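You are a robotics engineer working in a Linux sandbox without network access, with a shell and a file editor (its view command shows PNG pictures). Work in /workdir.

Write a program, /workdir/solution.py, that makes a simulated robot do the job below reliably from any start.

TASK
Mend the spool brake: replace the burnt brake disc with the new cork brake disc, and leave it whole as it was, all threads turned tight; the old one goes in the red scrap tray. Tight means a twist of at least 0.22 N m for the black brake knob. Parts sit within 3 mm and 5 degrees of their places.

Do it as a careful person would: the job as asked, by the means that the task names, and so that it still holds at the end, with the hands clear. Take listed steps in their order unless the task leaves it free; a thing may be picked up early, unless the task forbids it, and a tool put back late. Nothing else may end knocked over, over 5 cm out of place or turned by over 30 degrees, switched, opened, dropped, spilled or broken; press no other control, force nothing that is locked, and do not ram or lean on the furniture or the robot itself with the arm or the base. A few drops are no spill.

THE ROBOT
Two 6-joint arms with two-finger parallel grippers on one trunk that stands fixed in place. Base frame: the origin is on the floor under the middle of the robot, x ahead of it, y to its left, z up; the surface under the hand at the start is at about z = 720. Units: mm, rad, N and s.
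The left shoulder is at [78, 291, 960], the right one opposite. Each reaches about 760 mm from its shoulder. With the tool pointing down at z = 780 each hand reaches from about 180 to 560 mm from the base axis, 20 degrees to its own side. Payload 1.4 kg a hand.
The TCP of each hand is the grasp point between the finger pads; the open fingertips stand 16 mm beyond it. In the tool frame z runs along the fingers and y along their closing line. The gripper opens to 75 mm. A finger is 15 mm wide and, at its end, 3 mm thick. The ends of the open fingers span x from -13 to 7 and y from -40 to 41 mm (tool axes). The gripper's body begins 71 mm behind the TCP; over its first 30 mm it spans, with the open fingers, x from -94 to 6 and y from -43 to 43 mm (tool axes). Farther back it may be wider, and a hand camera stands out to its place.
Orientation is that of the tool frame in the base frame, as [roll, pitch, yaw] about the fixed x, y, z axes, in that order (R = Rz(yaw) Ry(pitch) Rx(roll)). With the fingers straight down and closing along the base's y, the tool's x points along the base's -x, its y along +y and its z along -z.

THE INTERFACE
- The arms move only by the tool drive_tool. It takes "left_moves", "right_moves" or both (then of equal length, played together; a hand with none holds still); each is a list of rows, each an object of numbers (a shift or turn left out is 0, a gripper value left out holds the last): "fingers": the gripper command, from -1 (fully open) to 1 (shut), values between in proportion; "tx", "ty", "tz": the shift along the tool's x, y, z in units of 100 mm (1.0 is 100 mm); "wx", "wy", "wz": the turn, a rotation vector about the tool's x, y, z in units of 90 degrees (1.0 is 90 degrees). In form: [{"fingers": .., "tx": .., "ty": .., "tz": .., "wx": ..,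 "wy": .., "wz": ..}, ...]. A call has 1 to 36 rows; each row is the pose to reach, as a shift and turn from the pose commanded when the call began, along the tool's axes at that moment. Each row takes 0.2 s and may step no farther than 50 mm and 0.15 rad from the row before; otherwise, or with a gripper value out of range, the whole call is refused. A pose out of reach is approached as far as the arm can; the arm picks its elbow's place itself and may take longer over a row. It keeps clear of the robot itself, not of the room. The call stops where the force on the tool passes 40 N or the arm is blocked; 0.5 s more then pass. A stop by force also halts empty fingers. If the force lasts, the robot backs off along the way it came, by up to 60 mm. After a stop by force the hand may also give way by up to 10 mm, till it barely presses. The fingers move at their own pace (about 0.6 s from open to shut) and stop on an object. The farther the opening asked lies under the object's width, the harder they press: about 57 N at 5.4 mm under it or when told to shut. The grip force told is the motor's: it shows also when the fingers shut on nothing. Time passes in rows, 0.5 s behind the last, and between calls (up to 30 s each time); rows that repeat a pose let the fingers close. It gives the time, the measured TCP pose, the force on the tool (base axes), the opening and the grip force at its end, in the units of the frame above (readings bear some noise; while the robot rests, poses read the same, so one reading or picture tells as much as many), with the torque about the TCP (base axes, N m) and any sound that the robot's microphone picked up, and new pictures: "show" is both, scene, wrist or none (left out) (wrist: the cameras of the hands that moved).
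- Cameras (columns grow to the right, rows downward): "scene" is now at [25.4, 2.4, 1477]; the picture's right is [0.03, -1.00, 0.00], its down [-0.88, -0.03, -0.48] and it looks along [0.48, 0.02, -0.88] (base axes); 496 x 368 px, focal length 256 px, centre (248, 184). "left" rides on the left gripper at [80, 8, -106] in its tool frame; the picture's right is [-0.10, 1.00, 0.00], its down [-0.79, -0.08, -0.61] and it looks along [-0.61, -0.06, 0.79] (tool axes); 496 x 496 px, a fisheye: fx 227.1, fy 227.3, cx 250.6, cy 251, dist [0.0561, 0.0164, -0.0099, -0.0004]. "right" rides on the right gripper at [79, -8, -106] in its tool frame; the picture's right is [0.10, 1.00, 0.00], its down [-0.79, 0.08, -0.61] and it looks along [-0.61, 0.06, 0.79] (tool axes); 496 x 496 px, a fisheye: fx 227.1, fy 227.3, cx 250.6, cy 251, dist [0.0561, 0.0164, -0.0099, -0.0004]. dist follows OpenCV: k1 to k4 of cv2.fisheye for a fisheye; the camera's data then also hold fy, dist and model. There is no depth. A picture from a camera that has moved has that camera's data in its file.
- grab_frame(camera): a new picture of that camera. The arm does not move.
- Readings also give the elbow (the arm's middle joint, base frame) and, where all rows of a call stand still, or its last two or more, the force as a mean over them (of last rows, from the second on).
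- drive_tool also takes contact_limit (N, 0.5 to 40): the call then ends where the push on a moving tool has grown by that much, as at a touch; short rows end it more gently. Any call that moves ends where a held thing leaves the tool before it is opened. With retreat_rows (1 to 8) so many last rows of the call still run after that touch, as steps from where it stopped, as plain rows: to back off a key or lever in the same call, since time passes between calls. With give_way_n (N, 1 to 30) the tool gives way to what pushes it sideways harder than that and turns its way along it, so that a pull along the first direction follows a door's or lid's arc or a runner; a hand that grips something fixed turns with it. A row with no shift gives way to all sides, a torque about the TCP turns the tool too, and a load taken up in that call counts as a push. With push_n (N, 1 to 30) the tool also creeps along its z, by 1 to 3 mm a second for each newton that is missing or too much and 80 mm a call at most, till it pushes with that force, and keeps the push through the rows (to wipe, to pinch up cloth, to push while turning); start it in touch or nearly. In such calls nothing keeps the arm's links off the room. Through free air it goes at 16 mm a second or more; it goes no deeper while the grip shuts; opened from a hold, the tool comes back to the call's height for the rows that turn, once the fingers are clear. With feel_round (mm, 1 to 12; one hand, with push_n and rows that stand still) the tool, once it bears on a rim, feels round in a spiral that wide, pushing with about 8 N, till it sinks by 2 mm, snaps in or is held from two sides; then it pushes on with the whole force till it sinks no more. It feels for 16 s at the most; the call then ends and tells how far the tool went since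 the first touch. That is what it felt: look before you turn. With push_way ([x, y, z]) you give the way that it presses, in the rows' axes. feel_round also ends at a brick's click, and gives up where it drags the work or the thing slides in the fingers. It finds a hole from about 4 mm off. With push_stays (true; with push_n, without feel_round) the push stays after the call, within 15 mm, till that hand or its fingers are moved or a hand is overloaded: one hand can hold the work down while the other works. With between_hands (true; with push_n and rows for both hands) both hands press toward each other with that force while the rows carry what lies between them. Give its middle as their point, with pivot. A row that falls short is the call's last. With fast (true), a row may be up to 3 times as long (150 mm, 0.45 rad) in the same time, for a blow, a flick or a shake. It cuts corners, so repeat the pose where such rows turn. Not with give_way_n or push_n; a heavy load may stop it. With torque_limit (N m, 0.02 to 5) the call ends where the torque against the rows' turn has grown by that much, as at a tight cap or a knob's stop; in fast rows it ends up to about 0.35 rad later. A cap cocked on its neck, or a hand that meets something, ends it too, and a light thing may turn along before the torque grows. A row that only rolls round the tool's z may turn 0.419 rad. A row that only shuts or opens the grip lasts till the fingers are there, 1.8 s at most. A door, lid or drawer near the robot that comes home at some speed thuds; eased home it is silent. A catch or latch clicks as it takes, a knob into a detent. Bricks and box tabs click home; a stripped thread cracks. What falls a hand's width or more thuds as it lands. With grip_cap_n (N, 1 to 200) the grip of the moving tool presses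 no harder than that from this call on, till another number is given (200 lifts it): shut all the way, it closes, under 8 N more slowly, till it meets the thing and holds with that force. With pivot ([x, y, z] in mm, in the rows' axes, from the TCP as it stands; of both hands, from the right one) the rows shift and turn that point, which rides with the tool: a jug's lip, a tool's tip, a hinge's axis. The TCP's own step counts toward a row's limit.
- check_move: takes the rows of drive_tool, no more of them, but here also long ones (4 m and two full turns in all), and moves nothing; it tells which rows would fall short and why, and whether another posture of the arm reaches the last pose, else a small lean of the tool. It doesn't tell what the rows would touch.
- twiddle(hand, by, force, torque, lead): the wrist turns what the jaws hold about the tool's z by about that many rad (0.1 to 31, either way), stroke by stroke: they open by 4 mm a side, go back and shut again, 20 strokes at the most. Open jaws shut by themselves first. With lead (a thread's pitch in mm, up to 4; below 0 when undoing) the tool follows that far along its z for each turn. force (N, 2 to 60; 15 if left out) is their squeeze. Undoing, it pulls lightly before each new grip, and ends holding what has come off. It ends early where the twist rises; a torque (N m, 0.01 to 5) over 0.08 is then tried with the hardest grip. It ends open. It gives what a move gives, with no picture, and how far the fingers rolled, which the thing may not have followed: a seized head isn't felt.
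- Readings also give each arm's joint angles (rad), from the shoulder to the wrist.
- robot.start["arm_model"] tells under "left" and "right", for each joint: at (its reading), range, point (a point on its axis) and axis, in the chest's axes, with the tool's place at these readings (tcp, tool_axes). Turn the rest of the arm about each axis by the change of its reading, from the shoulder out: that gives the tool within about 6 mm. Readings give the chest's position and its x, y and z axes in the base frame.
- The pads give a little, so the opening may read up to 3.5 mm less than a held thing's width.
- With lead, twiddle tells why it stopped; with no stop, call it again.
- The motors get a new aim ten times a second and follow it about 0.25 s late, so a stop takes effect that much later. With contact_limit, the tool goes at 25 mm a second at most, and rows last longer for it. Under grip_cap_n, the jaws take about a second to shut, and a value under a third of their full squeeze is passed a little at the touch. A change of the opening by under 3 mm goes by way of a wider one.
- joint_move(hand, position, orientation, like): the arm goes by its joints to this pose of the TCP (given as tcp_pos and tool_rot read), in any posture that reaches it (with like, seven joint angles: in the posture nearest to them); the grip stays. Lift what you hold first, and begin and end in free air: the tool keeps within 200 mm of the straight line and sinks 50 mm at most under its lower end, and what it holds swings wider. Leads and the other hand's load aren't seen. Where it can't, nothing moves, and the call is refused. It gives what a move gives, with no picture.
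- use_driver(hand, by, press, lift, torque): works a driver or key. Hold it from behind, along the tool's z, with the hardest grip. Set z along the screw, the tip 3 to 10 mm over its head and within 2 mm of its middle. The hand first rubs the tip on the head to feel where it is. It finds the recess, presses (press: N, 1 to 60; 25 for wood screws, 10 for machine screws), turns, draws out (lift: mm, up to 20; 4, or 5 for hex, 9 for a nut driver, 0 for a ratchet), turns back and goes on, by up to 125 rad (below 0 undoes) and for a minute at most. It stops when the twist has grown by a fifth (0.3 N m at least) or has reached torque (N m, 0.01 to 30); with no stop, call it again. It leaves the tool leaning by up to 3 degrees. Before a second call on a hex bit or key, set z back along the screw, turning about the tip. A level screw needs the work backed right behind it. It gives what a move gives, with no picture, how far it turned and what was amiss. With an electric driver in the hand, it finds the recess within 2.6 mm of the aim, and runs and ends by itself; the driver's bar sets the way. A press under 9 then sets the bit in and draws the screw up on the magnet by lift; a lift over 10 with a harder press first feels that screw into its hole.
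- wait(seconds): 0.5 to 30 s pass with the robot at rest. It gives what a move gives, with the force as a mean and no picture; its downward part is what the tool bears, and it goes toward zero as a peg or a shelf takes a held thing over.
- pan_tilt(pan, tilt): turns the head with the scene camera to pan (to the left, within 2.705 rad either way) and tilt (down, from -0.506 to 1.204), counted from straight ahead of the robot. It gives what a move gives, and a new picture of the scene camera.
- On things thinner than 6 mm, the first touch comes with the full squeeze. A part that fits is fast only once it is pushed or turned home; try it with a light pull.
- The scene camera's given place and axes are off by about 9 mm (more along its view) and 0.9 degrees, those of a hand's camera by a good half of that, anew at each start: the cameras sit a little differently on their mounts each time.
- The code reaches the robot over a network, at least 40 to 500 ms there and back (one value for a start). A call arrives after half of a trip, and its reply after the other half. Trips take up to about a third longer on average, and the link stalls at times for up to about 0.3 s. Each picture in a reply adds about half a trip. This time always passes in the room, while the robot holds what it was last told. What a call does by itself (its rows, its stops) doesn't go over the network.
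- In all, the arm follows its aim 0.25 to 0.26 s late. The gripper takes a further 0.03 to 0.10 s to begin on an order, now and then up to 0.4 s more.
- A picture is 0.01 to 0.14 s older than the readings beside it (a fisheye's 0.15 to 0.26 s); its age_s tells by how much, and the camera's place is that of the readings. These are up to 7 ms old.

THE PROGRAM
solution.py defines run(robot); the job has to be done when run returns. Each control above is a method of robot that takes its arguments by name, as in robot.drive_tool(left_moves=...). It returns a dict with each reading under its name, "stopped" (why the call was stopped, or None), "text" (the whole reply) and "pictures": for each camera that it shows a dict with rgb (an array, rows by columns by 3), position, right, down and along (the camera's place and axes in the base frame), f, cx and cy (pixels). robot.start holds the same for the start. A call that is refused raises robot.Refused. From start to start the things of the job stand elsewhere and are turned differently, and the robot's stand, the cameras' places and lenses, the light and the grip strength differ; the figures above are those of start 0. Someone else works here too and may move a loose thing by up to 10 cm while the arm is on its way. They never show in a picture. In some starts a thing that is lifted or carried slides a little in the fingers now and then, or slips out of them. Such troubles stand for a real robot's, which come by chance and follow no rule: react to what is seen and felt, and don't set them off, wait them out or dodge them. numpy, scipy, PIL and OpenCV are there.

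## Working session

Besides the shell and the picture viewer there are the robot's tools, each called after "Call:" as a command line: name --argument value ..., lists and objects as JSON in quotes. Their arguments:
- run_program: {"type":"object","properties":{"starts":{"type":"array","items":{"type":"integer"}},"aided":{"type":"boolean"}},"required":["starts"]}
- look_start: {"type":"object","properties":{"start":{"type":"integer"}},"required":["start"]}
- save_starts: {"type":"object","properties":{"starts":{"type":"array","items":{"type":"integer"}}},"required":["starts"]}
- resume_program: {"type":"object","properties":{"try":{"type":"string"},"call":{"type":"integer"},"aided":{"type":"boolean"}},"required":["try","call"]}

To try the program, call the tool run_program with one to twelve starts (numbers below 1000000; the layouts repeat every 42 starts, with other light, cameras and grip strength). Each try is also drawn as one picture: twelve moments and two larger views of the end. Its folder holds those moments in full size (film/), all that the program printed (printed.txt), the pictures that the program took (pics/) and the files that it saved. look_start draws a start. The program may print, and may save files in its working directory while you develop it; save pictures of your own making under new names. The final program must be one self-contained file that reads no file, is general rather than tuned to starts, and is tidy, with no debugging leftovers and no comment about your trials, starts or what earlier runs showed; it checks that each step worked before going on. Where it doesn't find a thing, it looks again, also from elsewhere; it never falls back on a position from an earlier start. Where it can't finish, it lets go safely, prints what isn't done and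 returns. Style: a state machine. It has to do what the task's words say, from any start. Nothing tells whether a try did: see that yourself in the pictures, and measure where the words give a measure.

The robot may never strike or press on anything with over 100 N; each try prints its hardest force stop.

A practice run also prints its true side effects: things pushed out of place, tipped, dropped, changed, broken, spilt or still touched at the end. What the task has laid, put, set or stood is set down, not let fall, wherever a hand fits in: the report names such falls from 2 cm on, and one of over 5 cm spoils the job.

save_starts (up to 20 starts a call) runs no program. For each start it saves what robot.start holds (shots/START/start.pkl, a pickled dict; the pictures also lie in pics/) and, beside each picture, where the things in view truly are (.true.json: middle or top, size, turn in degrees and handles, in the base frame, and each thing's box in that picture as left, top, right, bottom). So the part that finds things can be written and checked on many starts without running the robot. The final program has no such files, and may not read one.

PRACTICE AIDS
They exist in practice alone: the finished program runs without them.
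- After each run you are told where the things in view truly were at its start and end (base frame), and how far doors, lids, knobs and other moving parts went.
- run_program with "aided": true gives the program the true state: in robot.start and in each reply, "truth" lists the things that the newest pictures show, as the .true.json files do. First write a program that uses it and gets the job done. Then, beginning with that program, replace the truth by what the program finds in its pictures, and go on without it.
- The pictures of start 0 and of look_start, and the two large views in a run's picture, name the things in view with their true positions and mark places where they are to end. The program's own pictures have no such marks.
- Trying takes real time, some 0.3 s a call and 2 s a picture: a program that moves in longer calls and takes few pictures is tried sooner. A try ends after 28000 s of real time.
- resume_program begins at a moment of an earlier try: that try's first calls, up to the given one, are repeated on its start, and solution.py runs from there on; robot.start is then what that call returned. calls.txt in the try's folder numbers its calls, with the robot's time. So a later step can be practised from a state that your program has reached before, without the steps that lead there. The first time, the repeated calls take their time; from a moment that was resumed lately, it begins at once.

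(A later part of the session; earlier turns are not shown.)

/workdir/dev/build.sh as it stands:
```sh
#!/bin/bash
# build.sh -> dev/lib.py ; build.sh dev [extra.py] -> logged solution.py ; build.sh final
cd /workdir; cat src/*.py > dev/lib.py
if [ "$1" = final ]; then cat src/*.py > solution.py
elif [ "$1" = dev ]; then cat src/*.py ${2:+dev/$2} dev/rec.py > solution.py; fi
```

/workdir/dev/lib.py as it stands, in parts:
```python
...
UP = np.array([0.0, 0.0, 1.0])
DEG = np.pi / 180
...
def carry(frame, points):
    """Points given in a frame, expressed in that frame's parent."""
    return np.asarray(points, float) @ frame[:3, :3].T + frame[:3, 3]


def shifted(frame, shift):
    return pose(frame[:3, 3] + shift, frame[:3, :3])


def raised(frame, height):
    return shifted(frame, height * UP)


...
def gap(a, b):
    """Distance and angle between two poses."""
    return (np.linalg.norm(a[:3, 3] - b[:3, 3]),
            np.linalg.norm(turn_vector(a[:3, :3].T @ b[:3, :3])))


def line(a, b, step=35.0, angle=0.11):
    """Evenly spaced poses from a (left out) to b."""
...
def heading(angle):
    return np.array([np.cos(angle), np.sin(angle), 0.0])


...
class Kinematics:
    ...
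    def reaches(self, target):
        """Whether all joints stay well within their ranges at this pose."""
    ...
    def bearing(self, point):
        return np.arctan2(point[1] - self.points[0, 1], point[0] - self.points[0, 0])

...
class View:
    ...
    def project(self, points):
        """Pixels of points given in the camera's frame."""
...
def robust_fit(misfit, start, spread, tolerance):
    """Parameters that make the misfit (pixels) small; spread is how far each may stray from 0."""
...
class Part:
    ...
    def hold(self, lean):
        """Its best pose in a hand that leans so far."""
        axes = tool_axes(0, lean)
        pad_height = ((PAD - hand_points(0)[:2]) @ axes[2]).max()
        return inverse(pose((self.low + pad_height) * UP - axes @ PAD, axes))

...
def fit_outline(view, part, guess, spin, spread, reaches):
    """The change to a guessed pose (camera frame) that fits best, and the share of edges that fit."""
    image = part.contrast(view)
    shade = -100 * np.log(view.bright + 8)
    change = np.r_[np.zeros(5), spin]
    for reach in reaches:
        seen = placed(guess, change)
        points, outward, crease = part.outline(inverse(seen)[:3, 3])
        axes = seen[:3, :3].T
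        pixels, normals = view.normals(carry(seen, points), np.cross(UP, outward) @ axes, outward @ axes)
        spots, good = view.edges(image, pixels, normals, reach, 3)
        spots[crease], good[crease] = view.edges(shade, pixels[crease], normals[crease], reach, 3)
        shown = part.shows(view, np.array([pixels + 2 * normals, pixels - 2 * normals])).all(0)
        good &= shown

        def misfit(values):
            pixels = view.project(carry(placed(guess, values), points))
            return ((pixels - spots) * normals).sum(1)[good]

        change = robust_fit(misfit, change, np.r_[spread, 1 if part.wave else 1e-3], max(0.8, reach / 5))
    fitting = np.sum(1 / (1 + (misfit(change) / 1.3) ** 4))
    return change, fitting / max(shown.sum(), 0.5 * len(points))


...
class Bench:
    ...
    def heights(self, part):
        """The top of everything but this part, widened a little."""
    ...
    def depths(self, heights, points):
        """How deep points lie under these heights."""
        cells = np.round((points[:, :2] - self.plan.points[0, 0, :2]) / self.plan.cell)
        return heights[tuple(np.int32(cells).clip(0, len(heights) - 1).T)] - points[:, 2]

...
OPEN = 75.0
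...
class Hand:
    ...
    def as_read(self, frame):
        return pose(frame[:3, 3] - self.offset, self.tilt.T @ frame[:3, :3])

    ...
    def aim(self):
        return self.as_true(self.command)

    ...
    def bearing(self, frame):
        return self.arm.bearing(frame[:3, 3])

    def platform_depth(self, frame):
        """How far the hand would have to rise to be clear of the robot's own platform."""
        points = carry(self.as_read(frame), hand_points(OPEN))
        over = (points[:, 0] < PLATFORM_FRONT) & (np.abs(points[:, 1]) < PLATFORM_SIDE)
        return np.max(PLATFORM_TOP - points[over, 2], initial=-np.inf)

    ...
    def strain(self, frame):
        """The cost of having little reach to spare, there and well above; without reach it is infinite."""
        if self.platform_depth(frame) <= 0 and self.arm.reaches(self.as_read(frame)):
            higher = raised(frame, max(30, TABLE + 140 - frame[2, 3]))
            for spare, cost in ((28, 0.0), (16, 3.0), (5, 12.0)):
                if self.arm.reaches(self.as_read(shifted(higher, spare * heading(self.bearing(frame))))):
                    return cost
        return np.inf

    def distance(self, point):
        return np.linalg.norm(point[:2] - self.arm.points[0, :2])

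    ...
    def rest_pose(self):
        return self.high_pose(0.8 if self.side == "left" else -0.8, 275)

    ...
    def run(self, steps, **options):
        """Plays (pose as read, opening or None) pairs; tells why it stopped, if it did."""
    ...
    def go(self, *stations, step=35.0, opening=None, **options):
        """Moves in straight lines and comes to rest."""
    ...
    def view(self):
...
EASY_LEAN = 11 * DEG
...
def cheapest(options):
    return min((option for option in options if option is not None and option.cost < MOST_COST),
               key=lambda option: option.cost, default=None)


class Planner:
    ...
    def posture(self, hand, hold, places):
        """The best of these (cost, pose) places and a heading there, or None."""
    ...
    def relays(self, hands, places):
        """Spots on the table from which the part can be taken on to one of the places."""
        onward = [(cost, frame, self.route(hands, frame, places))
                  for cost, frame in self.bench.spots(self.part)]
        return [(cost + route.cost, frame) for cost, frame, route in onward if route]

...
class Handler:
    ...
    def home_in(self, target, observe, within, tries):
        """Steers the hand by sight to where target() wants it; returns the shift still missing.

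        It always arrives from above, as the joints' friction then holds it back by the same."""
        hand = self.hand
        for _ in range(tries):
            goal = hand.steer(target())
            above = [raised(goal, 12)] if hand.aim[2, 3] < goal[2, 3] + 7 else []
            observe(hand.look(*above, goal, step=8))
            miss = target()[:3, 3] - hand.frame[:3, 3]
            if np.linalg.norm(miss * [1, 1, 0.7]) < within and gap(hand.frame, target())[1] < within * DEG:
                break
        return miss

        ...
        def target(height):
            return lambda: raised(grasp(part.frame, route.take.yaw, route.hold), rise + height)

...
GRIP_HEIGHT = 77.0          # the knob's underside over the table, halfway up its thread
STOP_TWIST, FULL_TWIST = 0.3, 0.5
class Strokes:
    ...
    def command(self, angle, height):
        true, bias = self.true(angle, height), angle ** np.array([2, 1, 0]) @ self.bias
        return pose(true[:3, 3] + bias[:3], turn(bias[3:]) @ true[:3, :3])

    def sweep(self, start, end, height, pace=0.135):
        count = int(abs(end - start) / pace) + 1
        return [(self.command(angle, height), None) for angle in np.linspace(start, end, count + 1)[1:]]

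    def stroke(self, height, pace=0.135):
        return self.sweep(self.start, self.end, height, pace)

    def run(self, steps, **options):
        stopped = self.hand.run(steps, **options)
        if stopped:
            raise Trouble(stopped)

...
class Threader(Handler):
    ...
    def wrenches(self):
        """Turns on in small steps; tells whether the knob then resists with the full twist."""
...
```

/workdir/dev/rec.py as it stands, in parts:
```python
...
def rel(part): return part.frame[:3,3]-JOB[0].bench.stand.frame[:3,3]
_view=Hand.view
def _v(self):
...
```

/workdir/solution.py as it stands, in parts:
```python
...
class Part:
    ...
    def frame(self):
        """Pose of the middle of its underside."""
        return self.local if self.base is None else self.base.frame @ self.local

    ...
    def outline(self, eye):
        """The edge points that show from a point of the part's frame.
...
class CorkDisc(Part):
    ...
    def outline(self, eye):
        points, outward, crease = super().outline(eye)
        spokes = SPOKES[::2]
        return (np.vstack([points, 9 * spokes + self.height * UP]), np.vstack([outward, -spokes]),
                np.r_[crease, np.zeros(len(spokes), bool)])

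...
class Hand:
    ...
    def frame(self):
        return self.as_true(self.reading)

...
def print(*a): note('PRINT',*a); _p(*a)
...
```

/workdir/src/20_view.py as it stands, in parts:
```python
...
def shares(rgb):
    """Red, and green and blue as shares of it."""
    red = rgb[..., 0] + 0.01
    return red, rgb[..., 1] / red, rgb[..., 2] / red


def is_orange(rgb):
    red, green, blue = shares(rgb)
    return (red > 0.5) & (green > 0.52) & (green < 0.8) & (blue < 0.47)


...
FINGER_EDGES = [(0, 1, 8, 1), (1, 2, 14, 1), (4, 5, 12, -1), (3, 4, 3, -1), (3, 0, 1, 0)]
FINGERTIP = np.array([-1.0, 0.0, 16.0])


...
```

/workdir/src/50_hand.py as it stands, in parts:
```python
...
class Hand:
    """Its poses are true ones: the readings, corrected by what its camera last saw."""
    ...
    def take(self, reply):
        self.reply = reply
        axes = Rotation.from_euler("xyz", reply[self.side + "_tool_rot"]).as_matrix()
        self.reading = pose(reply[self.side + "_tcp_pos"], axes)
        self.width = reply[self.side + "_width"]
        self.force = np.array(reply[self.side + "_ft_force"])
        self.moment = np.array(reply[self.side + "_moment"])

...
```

```bash
cd /workdir; cat > src/00_head.py <<'EOF'
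"""Mends the spool brake: the burnt disc goes to the scrap tray, the cork disc onto the spindle.

The head's camera charts the table once. From then on a hand steers by its own camera: the
stand's plate tells where the hand truly is, and each part is found by fitting its outline.
The job is a state machine (class Job) that picks the next state from what is known of the
parts, so that a part that slips or is moved is looked for and fetched again.

Lengths are in mm, angles in rad; a pose is a 4 x 4 matrix in the base frame.
"""

EOF
dev/build.sh final; cat > dev/tidy.py <<'EOF'
import ast,re,collections
s=open('/workdir/solution.py').read(); t=ast.parse(s)
words=collections.Counter(re.findall(r'[A-Za-z_]\w*',re.sub(r'""".*?"""|#[^\n]*','',s,flags=re.S)))
for n in ast.walk(t):
    names=[n.name] if isinstance(n,(ast.FunctionDef,ast.ClassDef)) else [n.id] if isinstance(n,ast.Name) and isinstance(n.ctx,ast.Store) else [n.attr] if isinstance(n,ast.Attribute) and isinstance(n.ctx,ast.Store) else [n.arg] if isinstance(n,ast.arg) else []
    for x in names:
        if words[x]<2 and x!='_': print('unused',x,n.lineno)
for f in ast.walk(t):
    if isinstance(f,ast.FunctionDef):
        st={n.id for n in ast.walk(f) if isinstance(n,ast.Name) and isinstance(n.ctx,ast.Store)}|{a.arg for a in f.args.args}; ld={n.id for n in ast.walk(f) if isinstance(n,ast.Name) and isinstance(n.ctx,ast.Load)}
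        if st-ld-{'_','self'}: print('local',f.name,st-ld-{'_','self'})
L=s.split('\n'); print('lines',len(L),'long',[(i+1,len(l)) for i,l in enumerate(L) if len(l)>100])
for i in range(3,len(L)):
    if not any(L[i-3:i]) and L[i]: print('3 blanks',i)
    if L[i].startswith('# ---') and (L[i-1] or L[i-2]): print('few blanks',i)
EOF
python3 dev/tidy.py
```

```text
unused FINGERTIP 316
unused force 860
local is_dark {'red'}
lines 1764 long [(446, 102), (595, 102), (603, 105), (613, 105), (621, 103), (791, 102), (900, 107), (904, 105), (1027, 104), (1034, 105), (1056, 102), (1096, 102), (1130, 107), (1346, 105), (1398, 103), (1476, 104), (1575, 103), (1680, 101), (1759, 101)]
few blanks 151
few blanks 382
3 blanks 462
```

```bash
cd /workdir; python3 - <<'EOF'
import glob
def sub(path,a,b):
    s=open(path).read(); assert s.count(a)==1,(path,a,s.count(a)); open(path,'w').write(s.replace(a,b))
sub('src/20_view.py','FINGERTIP = np.array([-1.0, 0.0, 16.0])\n','')
sub('src/20_view.py','''    red, green, blue = shares(rgb)
    return (rgb.max(-1) < 0.62)''','''    _, green, blue = shares(rgb)
    return (rgb.max(-1) < 0.62)''')
sub('src/50_hand.py','''        self.force = np.array(reply[self.side + "_ft_force"])\n''','')
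s=open('dev/rec.py').read(); open('dev/rec.py','w').write(s.replace('_view=Hand.view','Hand.force=property(lambda s:np.array(s.reply[s.side+"_ft_force"]))\n_view=Hand.view'))
for f in sorted(glob.glob('src/*.py'))[1:]:
    s=open(f).read().strip('\n')+'\n'
    open(f,'w').write(s if '10_' in f else '\n\n'+s)
EOF
dev/build.sh final; awk 'length>100{print NR": "$0}' solution.py
```

```text
447:             return np.concatenate([outline] + [(view.project(carry(moved, bolt)) - pixel) * [1.4, 0.4]
595:     """The change to a guessed pose (camera frame) that fits best, and the share of edges that fit."""
603:         pixels, normals = view.normals(carry(seen, points), np.cross(UP, outward) @ axes, outward @ axes)
613:         change = robust_fit(misfit, change, np.r_[spread, 1 if part.wave else 1e-3], max(0.8, reach / 5))
621:     Spread is how far the guess may be off along the part's three axes and about the two level ones."""
791:                 heights[apart < radius] = np.maximum(heights[apart < radius], other.frame[2, 3] + top)
899:         """The cost of having little reach to spare, there and well above; without reach it is infinite."""
903:                 if self.arm.reaches(self.as_read(shifted(higher, spare * heading(self.bearing(frame))))):
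1026:             best = cheapest([best, posture._replace(cost=posture.cost + max(map(hand.strain, grasps)))])
1033:             hold, cost = self.part.hold(lean), 0.35 * abs(lean - EASY_LEAN) / DEG + 4 * (lean > 32 * DEG)
1055:         return max(frame[2, 3] + max(self.bench.depths(self.heights, carry(frame, points)).max() + 18,
1095:             hand.go(raised(hand.aim, np.clip(level - hand.aim[2, 3], 0, 90)), porch, hand.rest_pose(),
1129:             if np.linalg.norm(miss * [1, 1, 0.7]) < within and gap(hand.frame, target())[1] < within * DEG:
1345:             base, give = None, planner.posture(self.hand, part.local, planner.relays(self.hands, places))
1397:         """The hand's pose that has the held part on the spindle's axis, at a height over the table."""
1475:         return [(self.command(angle, height), None) for angle in np.linspace(start, end, count + 1)[1:]]
1574:             if self.hand.run(strokes.stroke(GRIP_HEIGHT), torque_limit=STOP_TWIST) and self.wrenches():
1679:             hand = min(self.hands, key=lambda hand: hand.distance(point) - 120 * (hand is self.hand))
1758:         print(f"Gave up ({trouble}). Not done:", ", ".join(name for name, done in steps if not done))
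```

```bash
cd /workdir; python3 - <<'EOF'
import glob
def sub(a,b):
    fs=[f for f in glob.glob('src/*.py') if a in open(f).read()]; assert len(fs)==1,(a,fs); s=open(fs[0]).read(); assert s.count(a)==1,a; open(fs[0],'w').write(s.replace(a,b))
sub('''            return np.concatenate([outline] + [(view.project(carry(moved, bolt)) - pixel) * [1.4, 0.4]
                                               for bolt, pixel in heads if pixel is not None])''','''            marks = [(view.project(carry(moved, bolt)) - pixel) * [1.4, 0.4]
                     for bolt, pixel in heads if pixel is not None]
            return np.concatenate([outline] + marks)''')
sub('''"""The change to a guessed pose (camera frame) that fits best, and the share of edges that fit."""''','''"""The best change to a guessed pose (camera frame), and the share of edges that then fit."""''')
sub('''        pixels, normals = view.normals(carry(seen, points), np.cross(UP, outward) @ axes, outward @ axes)''','''        along = np.cross(UP, outward)
        pixels, normals = view.normals(carry(seen, points), along @ axes, outward @ axes)''')
sub('''        change = robust_fit(misfit, change, np.r_[spread, 1 if part.wave else 1e-3], max(0.8, reach / 5))''','''        change = robust_fit(misfit, change, spread, max(0.8, reach / 5))''')
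sub('''    change = np.r_[np.zeros(5), spin]
''','''    change, spread = np.r_[np.zeros(5), spin], np.r_[spread, 1 if part.wave else 1e-3]
''')
sub('''Spread is how far the guess may be off along the part's three axes and about the two level ones."""''','''Spread is how far the guess may be off along the part's axes and about the two level ones."""''')
sub('''                heights[apart < radius] = np.maximum(heights[apart < radius], other.frame[2, 3] + top)''','''                heights = np.maximum(heights, (apart < radius) * (other.frame[2, 3] + top))''')
sub('''"""The cost of having little reach to spare, there and well above; without reach it is infinite."""''','''"""The cost of having little reach to spare, there and well above; infinite with none."""''')
sub('''            for spare, cost in ((28, 0.0), (16, 3.0), (5, 12.0)):
                if self.arm.reaches(self.as_read(shifted(higher, spare * heading(self.bearing(frame))))):''','''            outward = heading(self.bearing(frame))
            for spare, cost in ((28, 0.0), (16, 3.0), (5, 12.0)):
                if self.arm.reaches(self.as_read(shifted(higher, spare * outward))):''')
sub('''            best = cheapest([best, posture._replace(cost=posture.cost + max(map(hand.strain, grasps)))])''','''            strain = max(map(hand.strain, grasps))
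            best = cheapest([best, posture._replace(cost=posture.cost + strain)])''')
sub('''            hold, cost = self.part.hold(lean), 0.35 * abs(lean - EASY_LEAN) / DEG + 4 * (lean > 32 * DEG)''','''            hold = self.part.hold(lean)
            cost = 0.35 * abs(lean - EASY_LEAN) / DEG + 4 * (lean > 32 * DEG)''')
sub('''        return max(frame[2, 3] + max(self.bench.depths(self.heights, carry(frame, points)).max() + 18,
                                     hand.platform_depth(frame) + 10)
                   for frame in [start] + line(start, goal, 10.0, 0.06))''','''
        def level(frame):
            depth = self.bench.depths(self.heights, carry(frame, points)).max()
            return frame[2, 3] + max(depth + 18, hand.platform_depth(frame) + 10)

        return max(map(level, [start] + line(start, goal, 10.0, 0.06)))''')
sub('''            hand.go(raised(hand.aim, np.clip(level - hand.aim[2, 3], 0, 90)), porch, hand.rest_pose(),
                    step=45, opening=OPEN)''','''            clear = raised(hand.aim, np.clip(level - hand.aim[2, 3], 0, 90))
            hand.go(clear, porch, hand.rest_pose(), step=45, opening=OPEN)''')
sub('''            miss = target()[:3, 3] - hand.frame[:3, 3]
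            if np.linalg.norm(miss * [1, 1, 0.7]) < within and gap(hand.frame, target())[1] < within * DEG:''','''            miss, angle = target()[:3, 3] - hand.frame[:3, 3], gap(hand.frame, target())[1]
            if np.linalg.norm(miss * [1, 1, 0.7]) < within and angle < within * DEG:''')
sub('''            base, give = None, planner.posture(self.hand, part.local, planner.relays(self.hands, places))''','''            base = None
            give = planner.posture(self.hand, part.local, planner.relays(self.hands, places))''')
sub('''"""The hand's pose that has the held part on the spindle's axis, at a height over the table."""''','''"""The hand's pose with the held part on the spindle's axis, at a height over the table."""''')
sub('''        count = int(abs(end - start) / pace) + 1
        return [(self.command(angle, height), None) for angle in np.linspace(start, end, count + 1)[1:]]''','''        angles = np.linspace(start, end, int(abs(end - start) / pace) + 2)[1:]
        return [(self.command(angle, height), None) for angle in angles]''')
sub('''            if self.hand.run(strokes.stroke(GRIP_HEIGHT), torque_limit=STOP_TWIST) and self.wrenches():''','''            stopped = self.hand.run(strokes.stroke(GRIP_HEIGHT), torque_limit=STOP_TWIST)
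            if stopped and self.wrenches():''')
sub('''            hand = min(self.hands, key=lambda hand: hand.distance(point) - 120 * (hand is self.hand))''','''            hand = min(self.hands, key=lambda one: one.distance(point) - 120 * (one is self.hand))''')
sub('''        print(f"Gave up ({trouble}). Not done:", ", ".join(name for name, done in steps if not done))''','''        undone = ", ".join(name for name, done in steps if not done)
        print(f"Gave up ({trouble}). Not done: {undone or 'taking the hand away'}")''')
EOF
dev/build.sh final; python3 dev/tidy.py; python3 -c "import solution"; rm -rf __pycache__; cp -r src dev/src_023
```

```text
lines 1774 long []
```

Call:
run_program --starts '[1000,1007,1014,1021,1028,1035,1043,1050,1057,1064,1071,1078]'

```text
start 1000: the program ran to its end; ended at 809 s after 233 calls; force stops 0; side effects: none; picture: runs/023_start1000/film.png
truly, at the start (base frame, mm): orange spindle stand middle [451.0, 64.0, 761.0], turned -58.0 degrees; new cork brake disc middle [456.0, 339.0, 745.0], turned -92.0 degrees; grey spool hub middle [451.0, 64.0, 762.0], turned -58.0 degrees; red spring bush middle [451.0, 64.0, 786.0], turned -58.0 degrees; black brake knob middle [451.0, 64.0, 804.0], turned -58.0 degrees; brake scrap top [409.0, -147.0, 724.0], turned -107.0 degrees; peg board middle [480.0, 296.0, 735.0], turned -92.0 degrees; red scrap tray middle [409.0, -147.0, 735.0], turned -107.0 degrees; folded blue t-shirt middle [477.0, 568.0, 749.0], turned -89.0 degrees; folded blue t-shirt middle [482.0, 572.0, 729.0], turned -91.0 degrees; spool brake leaflet middle [745.0, 105.0, 853.0], turned -86.0 degrees; blue work t-shirt middle [482.0, -392.0, 768.0]
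truly, at the end (base frame, mm): orange spindle stand middle [451.0, 64.0, 761.0], turned -58.0 degrees; grey spool hub middle [452.0, 64.0, 762.0], turned -60.0 degrees; red spring bush middle [452.0, 64.0, 786.0], turned -60.0 degrees; black brake knob middle [451.0, 64.0, 804.0], turned 0.0 degrees; burnt brake disc middle [417.0, -146.0, 727.0], turned -76.0 degrees; brake scrap top [418.0, -151.0, 724.0], turned -106.0 degrees; blue work t-shirt middle [482.0, -392.0, 768.0]; folded blue t-shirt middle [477.0, 568.0, 749.0], turned -89.0 degrees; grey laundry tray middle [460.0, -400.0, 750.0], turned 180.0 degrees; folded blue t-shirt middle [482.0, 572.0, 729.0], turned -91.0 degrees; peg board middle [480.0, 296.0, 735.0], turned -92.0 degrees

start 1007: the program ran to its end; ended at 699 s after 229 calls; force stops 0; side effects: none; picture: runs/023_start1007/film.png
truly, at the start (base frame, mm): orange spindle stand middle [364.0, -94.0, 761.0], turned -49.0 degrees; new cork brake disc middle [281.0, 172.0, 745.0], turned -99.0 degrees; grey spool hub middle [364.0, -94.0, 762.0], turned -49.0 degrees; red spring bush middle [364.0, -94.0, 786.0], turned -49.0 degrees; black brake knob middle [364.0, -94.0, 804.0], turned -49.0 degrees; brake scrap top [406.0, -337.0, 724.0], turned -100.0 degrees; peg board middle [299.0, 126.0, 735.0], turned -99.0 degrees; red scrap tray middle [406.0, -337.0, 735.0], turned -100.0 degrees; spool brake leaflet middle [589.0, -19.0, 853.0], turned -87.0 degrees; blue work t-shirt middle [332.0, -542.0, 768.0]; grey laundry tray middle [310.0, -550.0, 750.0], turned 180.0 degrees; folded blue t-shirt middle [327.0, 418.0, 749.0], turned -89.0 degrees
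truly, at the end (base frame, mm): orange spindle stand middle [363.0, -95.0, 761.0], turned -49.0 degrees; new cork brake disc middle [363.0, -95.0, 741.0], turned -131.0 degrees; grey spool hub middle [362.0, -95.0, 762.0], turned -48.0 degrees; red spring bush middle [363.0, -96.0, 786.0], turned -48.0 degrees; black brake knob middle [363.0, -95.0, 804.0], turned 7.0 degrees; burnt brake disc middle [407.0, -342.0, 727.0], turned -91.0 degrees; brake scrap top [406.0, -340.0, 724.0], turned -100.0 degrees; blue work t-shirt middle [332.0, -542.0, 768.0]; folded blue t-shirt middle [327.0, 418.0, 749.0], turned -89.0 degrees; grey laundry tray middle [310.0, -550.0, 750.0], turned 180.0 degrees; folded blue t-shirt middle [332.0, 422.0, 729.0], turned -91.0 degrees; red scrap tray middle [406.0, -340.0, 735.0], turned -100.0 degrees; red towel middle [598.0, -582.0, 735.0]

start 1014: the program ran to its end; ended at 740 s after 238 calls; force stops 0; side effects: none; picture: runs/023_start1014/film.png
truly, at the start (base frame, mm): orange spindle stand middle [455.0, -86.0, 761.0], turned -109.0 degrees; new cork brake disc middle [409.0, 225.0, 745.0], turned -86.0 degrees; grey spool hub middle [455.0, -86.0, 762.0], turned -109.0 degrees; red spring bush middle [455.0, -86.0, 786.0], turned -109.0 degrees; black brake knob middle [455.0, -86.0, 804.0], turned -109.0 degrees; brake scrap top [464.0, -272.0, 724.0], turned -91.0 degrees; peg board middle [437.0, 183.0, 735.0], turned -86.0 degrees; red scrap tray middle [464.0, -272.0, 735.0], turned -91.0 degrees; blue work t-shirt middle [432.0, -492.0, 768.0]
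truly, at the end (base frame, mm): orange spindle stand middle [455.0, -86.0, 761.0], turned -109.0 degrees; new cork brake disc middle [455.0, -86.0, 741.0], turned -119.0 degrees; grey spool hub middle [454.0, -86.0, 762.0], turned -119.0 degrees; red spring bush middle [454.0, -86.0, 786.0], turned -107.0 degrees; black brake knob middle [455.0, -86.0, 804.0], turned -64.0 degrees; burnt brake disc middle [467.0, -266.0, 727.0], turned -135.0 degrees; brake scrap top [464.0, -264.0, 724.0], turned -91.0 degrees; blue work t-shirt middle [432.0, -492.0, 768.0]; folded blue t-shirt middle [427.0, 468.0, 749.0], turned -89.0 degrees; grey laundry tray middle [410.0, -500.0, 750.0], turned 180.0 degrees; folded blue t-shirt middle [432.0, 472.0, 729.0], turned -91.0 degrees; red scrap tray middle [464.0, -264.0, 735.0], turned -91.0 degrees; peg board middle [437.0, 183.0, 735.0], turned -86.0 degrees

start 1021: the program ran to its end; ended at 730 s after 234 calls; force stops 0; side effects: none; picture: runs/023_start1021/film.png
truly, at the start (base frame, mm): orange spindle stand middle [428.0, -10.0, 761.0], turned -56.0 degrees; new cork brake disc middle [374.0, 274.0, 745.0], turned -100.0 degrees; grey spool hub middle [428.0, -10.0, 762.0], turned -56.0 degrees; red spring bush middle [428.0, -10.0, 786.0], turned -56.0 degrees; black brake knob middle [428.0, -10.0, 804.0], turned -56.0 degrees; brake scrap top [478.0, -239.0, 724.0], turned -89.0 degrees; peg board middle [391.0, 228.0, 735.0], turned -100.0 degrees; red scrap tray middle [478.0, -239.0, 735.0], turned -89.0 degrees; blue work t-shirt middle [432.0, -442.0, 768.0]; grey laundry tray middle [410.0, -450.0, 750.0], turned 180.0 degrees
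truly, at the end (base frame, mm): orange spindle stand middle [428.0, -10.0, 761.0], turned -57.0 degrees; grey spool hub middle [428.0, -10.0, 762.0], turned -57.0 degrees; red spring bush middle [428.0, -10.0, 786.0], turned -57.0 degrees; black brake knob middle [428.0, -10.0, 804.0], turned 14.0 degrees; burnt brake disc middle [480.0, -245.0, 727.0], turned -88.0 degrees; brake scrap top [479.0, -248.0, 724.0], turned -89.0 degrees; blue work t-shirt middle [432.0, -442.0, 768.0]; folded blue t-shirt middle [427.0, 518.0, 749.0], turned -89.0 degrees; grey laundry tray middle [410.0, -450.0, 750.0], turned 180.0 degrees; folded blue t-shirt middle [432.0, 522.0, 729.0], turned -91.0 degrees; peg board middle [391.0, 228.0, 735.0], turned -100.0 degrees; red scrap tray middle [479.0, -248.0, 735.0], turned -89.0 degrees

start 1028: the program ran to its end; ended at 736 s after 232 calls; force stops 0; side effects: none; picture: runs/023_start1028/film.png
truly, at the start (base frame, mm): orange spindle stand middle [359.0, -96.0, 761.0], turned -51.0 degrees; new cork brake disc middle [321.0, 174.0, 745.0], turned -86.0 degrees; grey spool hub middle [359.0, -96.0, 762.0], turned -51.0 degrees; red spring bush middle [359.0, -96.0, 786.0], turned -51.0 degrees; black brake knob middle [359.0, -96.0, 804.0], turned -51.0 degrees; brake scrap top [322.0, -329.0, 724.0], turned -79.0 degrees; red scrap tray middle [322.0, -329.0, 735.0], turned -79.0 degrees; peg board middle [348.0, 133.0, 735.0], turned -86.0 degrees; blue work t-shirt middle [332.0, -542.0, 768.0]; grey laundry tray middle [310.0, -550.0, 750.0], turned 180.0 degrees; spool brake leaflet middle [639.0, -189.0, 853.0], turned -81.0 degrees; folded blue t-shirt middle [327.0, 418.0, 749.0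], turned -89.0 degrees
truly, at the end (base frame, mm): orange spindle stand middle [358.0, -97.0, 761.0], turned -51.0 degrees; new cork brake disc middle [359.0, -97.0, 741.0], turned -112.0 degrees; grey spool hub middle [358.0, -97.0, 762.0], turned -51.0 degrees; red spring bush middle [358.0, -97.0, 786.0], turned -51.0 degrees; black brake knob middle [358.0, -97.0, 804.0], turned -9.0 degrees; burnt brake disc middle [323.0, -321.0, 727.0], turned -104.0 degrees; brake scrap top [326.0, -321.0, 724.0], turned -79.0 degrees; blue work t-shirt middle [332.0, -542.0, 768.0]; folded blue t-shirt middle [327.0, 418.0, 749.0], turned -89.0 degrees; grey laundry tray middle [310.0, -550.0, 750.0], turned 180.0 degrees; folded blue t-shirt middle [332.0, 422.0, 729.0], turned -91.0 degrees; red scrap tray middle [326.0, -321.0, 735.0], turned -79.0 degrees; red towel middle [598.0, -582.0, 735.0]

start 1035: the program ran to its end; ended at 895 s after 270 calls; force stops 1, the hardest at 40 N; side effects: none; picture: runs/023_start1035/film.png
truly, at the start (base frame, mm): orange spindle stand middle [465.0, 0.0, 761.0], turned -72.0 degrees; new cork brake disc middle [456.0, 253.0, 745.0], turned -86.0 degrees; grey spool hub middle [465.0, 0.0, 762.0], turned -72.0 degrees; red spring bush middle [465.0, 0.0, 786.0], turned -72.0 degrees; black brake knob middle [465.0, 0.0, 804.0], turned -72.0 degrees; brake scrap top [488.0, -206.0, 724.0], turned -106.0 degrees; red scrap tray middle [488.0, -206.0, 735.0], turned -106.0 degrees; peg board middle [484.0, 212.0, 735.0], turned -86.0 degrees; blue work t-shirt middle [532.0, -442.0, 768.0]; grey laundry tray middle [510.0, -450.0, 750.0], turned 180.0 degrees
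truly, at the end (base frame, mm): orange spindle stand middle [462.0, 1.0, 761.0], turned -73.0 degrees; grey spool hub middle [462.0, 1.0, 762.0], turned -81.0 degrees; red spring bush middle [461.0, 2.0, 786.0], turned -73.0 degrees; black brake knob middle [462.0, 1.0, 804.0], turned -63.0 degrees; burnt brake disc middle [484.0, -207.0, 727.0], turned -98.0 degrees; brake scrap top [488.0, -206.0, 724.0], turned -106.0 degrees; blue work t-shirt middle [532.0, -442.0, 768.0]; folded blue t-shirt middle [527.0, 517.0, 749.0], turned -89.0 degrees; grey laundry tray middle [510.0, -450.0, 750.0], turned 180.0 degrees; folded blue t-shirt middle [532.0, 522.0, 729.0], turned -91.0 degrees; peg board middle [484.0, 212.0, 735.0], turned -86.0 degrees

start 1043: the program ran to its end; ended at 725 s after 232 calls; force stops 0; side effects: none; picture: runs/023_start1043/film.png
truly, at the start (base frame, mm): orange spindle stand middle [408.0, 31.0, 761.0], turned -75.0 degrees; new cork brake disc middle [351.0, 270.0, 745.0], turned -89.0 degrees; grey spool hub middle [408.0, 31.0, 762.0], turned -75.0 degrees; red spring bush middle [408.0, 31.0, 786.0], turned -75.0 degrees; black brake knob middle [408.0, 31.0, 804.0], turned -75.0 degrees; brake scrap top [295.0, -154.0, 724.0], turned -77.0 degrees; peg board middle [377.0, 227.0, 735.0], turned -89.0 degrees; red scrap tray middle [295.0, -154.0, 735.0], turned -77.0 degrees; folded blue t-shirt middle [377.0, 518.0, 749.0], turned -89.0 degrees; spool brake leaflet middle [666.0, -68.0, 853.0], turned -78.0 degrees; blue work t-shirt middle [382.0, -442.0, 768.0]; folded blue t-shirt middle [382.0, 522.0, 729.0], turned -91.0 degrees
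truly, at the end (base frame, mm): orange spindle stand middle [408.0, 31.0, 761.0], turned -75.0 degrees; grey spool hub middle [409.0, 31.0, 762.0], turned -75.0 degrees; red spring bush middle [409.0, 31.0, 786.0], turned -77.0 degrees; black brake knob middle [408.0, 31.0, 804.0], turned -17.0 degrees; burnt brake disc middle [298.0, -160.0, 727.0], turned -88.0 degrees; brake scrap top [300.0, -160.0, 724.0], turned -77.0 degrees; blue work t-shirt middle [382.0, -442.0, 768.0]; folded blue t-shirt middle [377.0, 518.0, 749.0], turned -89.0 degrees; grey laundry tray middle [360.0, -450.0, 750.0], turned 180.0 degrees; folded blue t-shirt middle [382.0, 522.0, 729.0], turned -91.0 degrees; peg board middle [376.0, 227.0, 735.0], turned -89.0 degrees; red scrap tray middle [300.0, -160.0, 735.0], turned -77.0 degrees

start 1050: the program ran to its end; ended at 743 s after 236 calls; force stops 0; side effects: none; picture: runs/023_start1050/film.png
truly, at the start (base frame, mm): orange spindle stand middle [416.0, -6.0, 761.0], turned -130.0 degrees; new cork brake disc middle [339.0, 273.0, 745.0], turned -89.0 degrees; grey spool hub middle [416.0, -6.0, 762.0], turned -130.0 degrees; red spring bush middle [416.0, -6.0, 786.0], turned -130.0 degrees; black brake knob middle [416.0, -6.0, 804.0], turned -130.0 degrees; brake scrap top [429.0, -202.0, 724.0], turned -93.0 degrees; peg board middle [365.0, 231.0, 735.0], turned -89.0 degrees; red scrap tray middle [429.0, -202.0, 735.0], turned -93.0 degrees; blue work t-shirt middle [382.0, -442.0, 768.0]; grey laundry tray middle [360.0, -450.0, 750.0], turned 180.0 degrees; spool brake leaflet middle [680.0, -71.0, 853.0], turned -100.0 degrees; folded blue t-shirt middle [377.0, 518.0, 749.0],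 turned -89.0 degrees; folded blue t-shirt middle [382.0, 522.0, 729.0], turned -91.0 degrees
truly, at the end (base frame, mm): orange spindle stand middle [415.0, -6.0, 761.0], turned -130.0 degrees; grey spool hub middle [415.0, -6.0, 762.0], turned -145.0 degrees; red spring bush middle [415.0, -6.0, 786.0], turned -146.0 degrees; black brake knob middle [415.0, -6.0, 804.0], turned -87.0 degrees; burnt brake disc middle [429.0, -199.0, 727.0], turned -158.0 degrees; brake scrap top [428.0, -200.0, 724.0], turned -93.0 degrees; blue work t-shirt middle [382.0, -442.0, 768.0]; folded blue t-shirt middle [377.0, 518.0, 749.0], turned -89.0 degrees; folded blue t-shirt middle [382.0, 522.0, 729.0], turned -91.0 degrees; grey laundry tray middle [360.0, -450.0, 750.0], turned 180.0 degrees; peg board middle [365.0, 231.0, 735.0], turned -89.0 degrees; red scrap tray middle [428.0, -200.0, 735.0], turned -93.0 degrees

start 1057: the program ran to its end; ended at 746 s after 233 calls; force stops 0; side effects: none; picture: runs/023_start1057/film.png
truly, at the start (base frame, mm): orange spindle stand middle [349.0, -138.0, 761.0], turned -49.0 degrees; new cork brake disc middle [300.0, 122.0, 745.0], turned -88.0 degrees; grey spool hub middle [349.0, -138.0, 762.0], turned -49.0 degrees; red spring bush middle [349.0, -138.0, 786.0], turned -49.0 degrees; black brake knob middle [349.0, -138.0, 804.0], turned -49.0 degrees; brake scrap top [291.0, -396.0, 724.0], turned -92.0 degrees; red scrap tray middle [291.0, -396.0, 735.0], turned -92.0 degrees; peg board middle [326.0, 80.0, 735.0], turned -88.0 degrees; blue work t-shirt middle [332.0, -592.0, 768.0]; grey laundry tray middle [310.0, -600.0, 750.0], turned 180.0 degrees; spool brake leaflet middle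 [615.0, -123.0, 853.0], turned -82.0 degrees; folded blue t-shirt middle [327.0, 368.0, 749.0], turned -89.0 degrees; folded blue t-shirt middle [332.0, 372.0, 729.0], turned -91.0 degrees; red towel middle [598.0, -632.0, 735.0]
truly, at the end (base frame, mm): orange spindle stand middle [349.0, -139.0, 761.0], turned -49.0 degrees; new cork brake disc middle [349.0, -138.0, 741.0], turned -108.0 degrees; grey spool hub middle [349.0, -138.0, 762.0], turned -49.0 degrees; red spring bush middle [349.0, -138.0, 786.0], turned -49.0 degrees; black brake knob middle [349.0, -139.0, 804.0], turned 4.0 degrees; burnt brake disc middle [289.0, -393.0, 727.0], turned -103.0 degrees; brake scrap top [291.0, -395.0, 724.0], turned -92.0 degrees; blue work t-shirt middle [332.0, -592.0, 768.0]; folded blue t-shirt middle [327.0, 368.0, 749.0], turned -89.0 degrees; grey laundry tray middle [310.0, -600.0, 750.0], turned 180.0 degrees; red scrap tray middle [291.0, -395.0, 735.0], turned -92.0 degrees; red towel middle [598.0, -632.0, 735.0]

start 1064: the program ran to its end; ended at 703 s after 233 calls; force stops 0; side effects: none; picture: runs/023_start1064/film.png
truly, at the start (base frame, mm): orange spindle stand middle [365.0, -142.0, 761.0], turned -95.0 degrees; new cork brake disc middle [247.0, 111.0, 745.0], turned -89.0 degrees; grey spool hub middle [365.0, -142.0, 762.0], turned -95.0 degrees; red spring bush middle [365.0, -142.0, 786.0], turned -95.0 degrees; black brake knob middle [365.0, -142.0, 804.0], turned -95.0 degrees; brake scrap top [251.0, -333.0, 724.0], turned -97.0 degrees; peg board middle [273.0, 69.0, 735.0], turned -89.0 degrees; red scrap tray middle [251.0, -333.0, 735.0], turned -97.0 degrees; spool brake leaflet middle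 [623.0, -122.0, 853.0], turned -98.0 degrees; blue work t-shirt middle [333.0, -592.0, 768.0]; grey laundry tray middle [310.0, -600.0, 750.0], turned 180.0 degrees; folded blue t-shirt middle [326.0, 368.0, 749.0], turned -89.0 degrees; folded blue t-shirt middle [332.0, 372.0, 729.0], turned -91.0 degrees
truly, at the end (base frame, mm): orange spindle stand middle [365.0, -143.0, 761.0], turned -95.0 degrees; new cork brake disc middle [365.0, -143.0, 741.0], turned -128.0 degrees; grey spool hub middle [365.0, -143.0, 762.0], turned -103.0 degrees; red spring bush middle [365.0, -143.0, 786.0], turned -96.0 degrees; black brake knob middle [365.0, -143.0, 804.0], turned -46.0 degrees; burnt brake disc middle [247.0, -330.0, 727.0], turned 171.0 degrees; brake scrap top [245.0, -335.0, 724.0], turned -97.0 degrees; blue work t-shirt middle [333.0, -592.0, 768.0]; folded blue t-shirt middle [326.0, 368.0, 749.0], turned -89.0 degrees; grey laundry tray middle [310.0, -600.0, 750.0], turned 180.0 degrees; folded blue t-shirt middle [332.0, 372.0, 729.0], turned -91.0 degrees; red scrap tray middle [245.0, -335.0, 735.0], turned -97.0 degrees; red towel middle [599.0, -632.0, 735.0]

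start 1071: the program ran to its end; ended at 721 s after 239 calls; force stops 0; side effects: none; picture: runs/023_start1071/film.png
truly, at the start (base frame, mm): orange spindle stand middle [322.0, 6.0, 761.0], turned -59.0 degrees; new cork brake disc middle [364.0, 259.0, 745.0], turned -95.0 degrees; grey spool hub middle [322.0, 6.0, 762.0], turned -59.0 degrees; red spring bush middle [322.0, 6.0, 786.0], turned -59.0 degrees; black brake knob middle [322.0, 6.0, 804.0], turned -59.0 degrees; brake scrap top [433.0, -219.0, 724.0], turned -83.0 degrees; peg board middle [385.0, 214.0, 735.0], turned -95.0 degrees; red scrap tray middle [433.0, -219.0, 735.0], turned -83.0 degrees; blue work t-shirt middle [382.0, -442.0, 768.0]; spool brake leaflet middle [679.0, -83.0, 853.0], turned -101.0 degrees; grey laundry tray middle [360.0, -450.0, 750.0], turned 180.0 degrees; folded blue t-shirt middle [377.0, 518.0, 749.0], turned -89.0 degrees
truly, at the end (base frame, mm): orange spindle stand middle [322.0, 5.0, 761.0], turned -59.0 degrees; grey spool hub middle [322.0, 5.0, 762.0], turned -61.0 degrees; red spring bush middle [321.0, 6.0, 786.0], turned -61.0 degrees; black brake knob middle [322.0, 5.0, 804.0], turned 2.0 degrees; burnt brake disc middle [432.0, -213.0, 727.0], turned -96.0 degrees; brake scrap top [432.0, -210.0, 724.0], turned -83.0 degrees; blue work t-shirt middle [382.0, -442.0, 768.0]; folded blue t-shirt middle [377.0, 518.0, 749.0], turned -89.0 degrees; grey laundry tray middle [360.0, -450.0, 750.0], turned 180.0 degrees; folded blue t-shirt middle [382.0, 522.0, 729.0], turned -91.0 degrees; peg board middle [385.0, 214.0, 735.0], turned -95.0 degrees; red scrap tray middle [432.0, -210.0, 735.0], turned -83.0 degrees

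start 1078: the program ran to its end; ended at 717 s after 239 calls; force stops 0; side effects: none; picture: runs/023_start1078/film.png
truly, at the start (base frame, mm): orange spindle stand middle [491.0, -71.0, 761.0], turned -48.0 degrees; new cork brake disc middle [482.0, 220.0, 745.0], turned -92.0 degrees; grey spool hub middle [491.0, -71.0, 762.0], turned -48.0 degrees; red spring bush middle [491.0, -71.0, 786.0], turned -48.0 degrees; black brake knob middle [491.0, -71.0, 804.0], turned -48.0 degrees; brake scrap top [452.0, -258.0, 724.0], turned -91.0 degrees; red scrap tray middle [452.0, -258.0, 735.0], turned -91.0 degrees; peg board middle [505.0, 176.0, 735.0], turned -92.0 degrees
truly, at the end (base frame, mm): orange spindle stand middle [491.0, -71.0, 761.0], turned -48.0 degrees; new cork brake disc middle [491.0, -71.0, 741.0], turned -120.0 degrees; grey spool hub middle [491.0, -71.0, 762.0], turned -38.0 degrees; red spring bush middle [490.0, -71.0, 786.0], turned -59.0 degrees; black brake knob middle [491.0, -71.0, 804.0], turned 3.0 degrees; burnt brake disc middle [454.0, -259.0, 727.0], turned -73.0 degrees; brake scrap top [452.0, -258.0, 724.0], turned -91.0 degrees; blue work t-shirt middle [482.0, -492.0, 768.0]; grey laundry tray middle [460.0, -500.0, 750.0], turned 180.0 degrees; folded blue t-shirt middle [477.0, 468.0, 749.0], turned -89.0 degrees; folded blue t-shirt middle [482.0, 472.0, 729.0], turned -91.0 degrees; red scrap tray middle [452.0, -258.0, 735.0], turned -91.0 degrees
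```

```bash
cd /workdir; cat dev/d8.py; cd dev; python3 d8.py 20 102 109 111 | cut -c1-400;  cd ..; grep -n -i "stop" runs/023_start1035/calls.txt | head; ls runs/023_start1035 runs/023_start1035/pics | head -12; sed -n '150,270p' runs/023_start1035/calls.txt | awk '{printf "%s:%s ", $1,$2}'
```

```text
from parts import *
from c2 import chain
import sys
np.set_printoptions(precision=2,suppress=True,linewidth=200)
run=sys.argv[1]
for s in sys.argv[2:]:
    L=load(run,s); C=chain(L); k=max(j for j,d in enumerate(C) if d['stop'] and 'torque' in d['stop']); o=''
    for d in C[k-6:k+8]:
        M=np.array(L[d['i']]['r'][d['side']+'_moment']); yaw=lambda F:np.arctan2(F[1,1],F[0,1])/DEG
        if d['w']<45 and len(d['path'])<14 : o+=' [%s%.0f/%.0f Mz%.2f F%.0f]'%('STOP ' if d['stop'] else '',yaw(d['c1']),yaw(d['r1']),M[2],np.linalg.norm(d['F']))
    print(s,o)
102  [18/18 Mz0.08 F3] [18/17 Mz0.08 F8] [18/18 Mz0.08 F3] [STOP 92/92 Mz-0.05 F1] [89/91 Mz0.17 F1] [87/90 Mz0.34 F2] [85/88 Mz0.41 F2] [83/86 Mz0.51 F3] [83/86 Mz0.40 F3]
109  [-11/-10 Mz0.00 F6] [-11/-10 Mz0.08 F2] [-11/-10 Mz0.04 F6] [STOP 15/15 Mz-0.15 F2] [13/15 Mz0.11 F1] [11/14 Mz0.34 F1] [9/12 Mz0.38 F2] [6/10 Mz0.44 F1] [4/8 Mz0.52 F2] [4/8 Mz0.47 F2]
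111  [6/6 Mz0.05 F8] [6/6 Mz0.09 F7] [6/6 Mz0.07 F3] [STOP 72/72 Mz-0.19 F2] [70/72 Mz0.07 F1] [68/71 Mz0.31 F2] [65/70 Mz0.39 F1] [63/68 Mz0.47 F2] [61/66 Mz0.49 F3] [59/64 Mz0.63 F3] [59/64 Mz0.52 F1]
runs/023_start1035:
calls.txt
film
film.png
pics
printed.txt
solution.py

runs/023_start1035/pics:
000_left.json
000_left.png
000_right.json
150:514.4 151:518.9 152:520.8 153:522.7 154:524.4 155:526.1 156:527.7 157:529.3 158:531.4 159:534.1 160:536.2 161:538.8 162:541.3 163:543.5 164:545.5 165:547.7 166:549.7 167:551.4 168:552.5 169:554.8 170:561.5 171:567.4 172:569.9 173:572.5 174:574.9 175:577.0 176:578.8 177:581.0 178:584.2 179:586.8 180:588.7 181:591.2 182:593.5 183:595.7 184:597.6 185:601.9 186:603.6 187:604.8 188:606.8 189:613.8 190:620.5 191:623.2 192:625.6 193:627.5 194:629.7 195:633.2 196:637.1 197:641.1 198:645.0 199:649.2 200:650.8 201:653.6 202:656.3 203:659.1 204:661.6 205:664.8 206:666.0 207:670.7 208:674.2 209:675.4 210:676.8 211:678.0 212:680.0 213:684.4 214:687.2 215:689.5 216:693.2 217:696.9 218:700.5 219:706.0 220:709.2 221:713.9 222:717.1 223:721.8 224:725.2 225:730.0 226:733.2 227:738.0 228:741.2 229:745.6 230:748.8 231:753.6 232:757.0 233:761.8 234:764.9 235:769.6 236:773.2 237:777.9 238:781.5 239:786.5 240:790.1 241:794.6 242:797.8 243:802.5 244:805.8 245:810.5 246:814.2 247:818.9 248:822.1 249:826.8 250:830.4 251:835.1 252:838.3 253:843.4 254:847.0 255:851.8 256:855.4 257:859.8 258:863.6 259:868.3 260:871.9 261:876.6 262:878.4 263:879.8 264:881.2 265:882.6 266:884.1 267:885.5 268:886.7 269:888.7 270:894.9 
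```

View /workdir/runs/023_start1035/film.png

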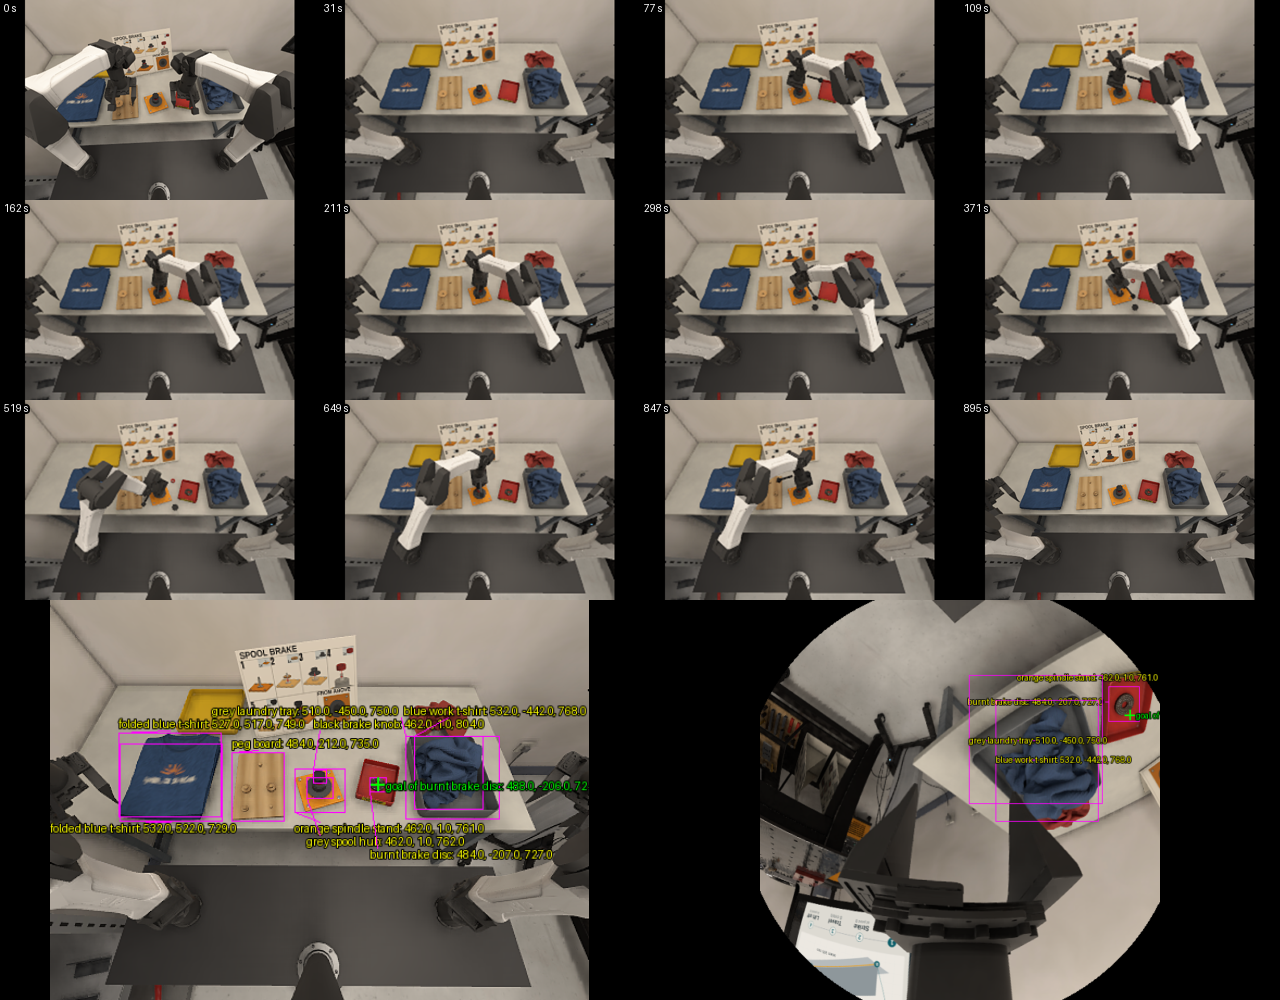

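```bash
cd /workdir; cp solution.py dev/solution_023.py; dev/build.sh dev; sed -i 's/seated knob\\|//' dev/ov.sh; cat dev/ov.sh
```

```text
#!/bin/bash
for d in /workdir/runs/$1*; do echo "== ${d##*/} $(grep -c . $d/calls.txt)"; grep -h "TROUBLE\|stopped\|wrench\|seated.*False\|text:\|PRINT\|Error" $d/out.txt | grep -v "torque grew\|TROUBLE stopped" | cut -c1-140 | awk '!s[substr($0,10,50)]++' | head -${2:-8}; done
```

Call:
run_program --starts '[1035]' --aided true

```text
start 1035: the program ran to its end; ended at 835 s after 243 calls; force stops 0; side effects: none; picture: runs/024_start1035/film.png
truly, at the start (base frame, mm): orange spindle stand middle [465.0, 0.0, 761.0], turned -72.0 degrees; new cork brake disc middle [456.0, 253.0, 745.0], turned -86.0 degrees; grey spool hub middle [465.0, 0.0, 762.0], turned -72.0 degrees; red spring bush middle [465.0, 0.0, 786.0], turned -72.0 degrees; black brake knob middle [465.0, 0.0, 804.0], turned -72.0 degrees; brake scrap top [488.0, -206.0, 724.0], turned -106.0 degrees; red scrap tray middle [488.0, -206.0, 735.0], turned -106.0 degrees; peg board middle [484.0, 212.0, 735.0], turned -86.0 degrees; blue work t-shirt middle [532.0, -442.0, 768.0]; grey laundry tray middle [510.0, -450.0, 750.0], turned 180.0 degrees
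truly, at the end (base frame, mm): orange spindle stand middle [465.0, 0.0, 761.0], turned -72.0 degrees; grey spool hub middle [465.0, 0.0, 762.0], turned -72.0 degrees; red spring bush middle [465.0, 0.0, 786.0], turned -69.0 degrees; black brake knob middle [465.0, 0.0, 804.0], turned 25.0 degrees; burnt brake disc middle [484.0, -207.0, 727.0], turned -96.0 degrees; brake scrap top [488.0, -207.0, 724.0], turned -106.0 degrees; blue work t-shirt middle [532.0, -442.0, 768.0]; folded blue t-shirt middle [527.0, 517.0, 749.0], turned -89.0 degrees; grey laundry tray middle [510.0, -450.0, 750.0], turned 180.0 degrees; folded blue t-shirt middle [532.0, 522.0, 729.0], turned -91.0 degrees; peg board middle [484.0, 212.0, 735.0], turned -86.0 degrees
```

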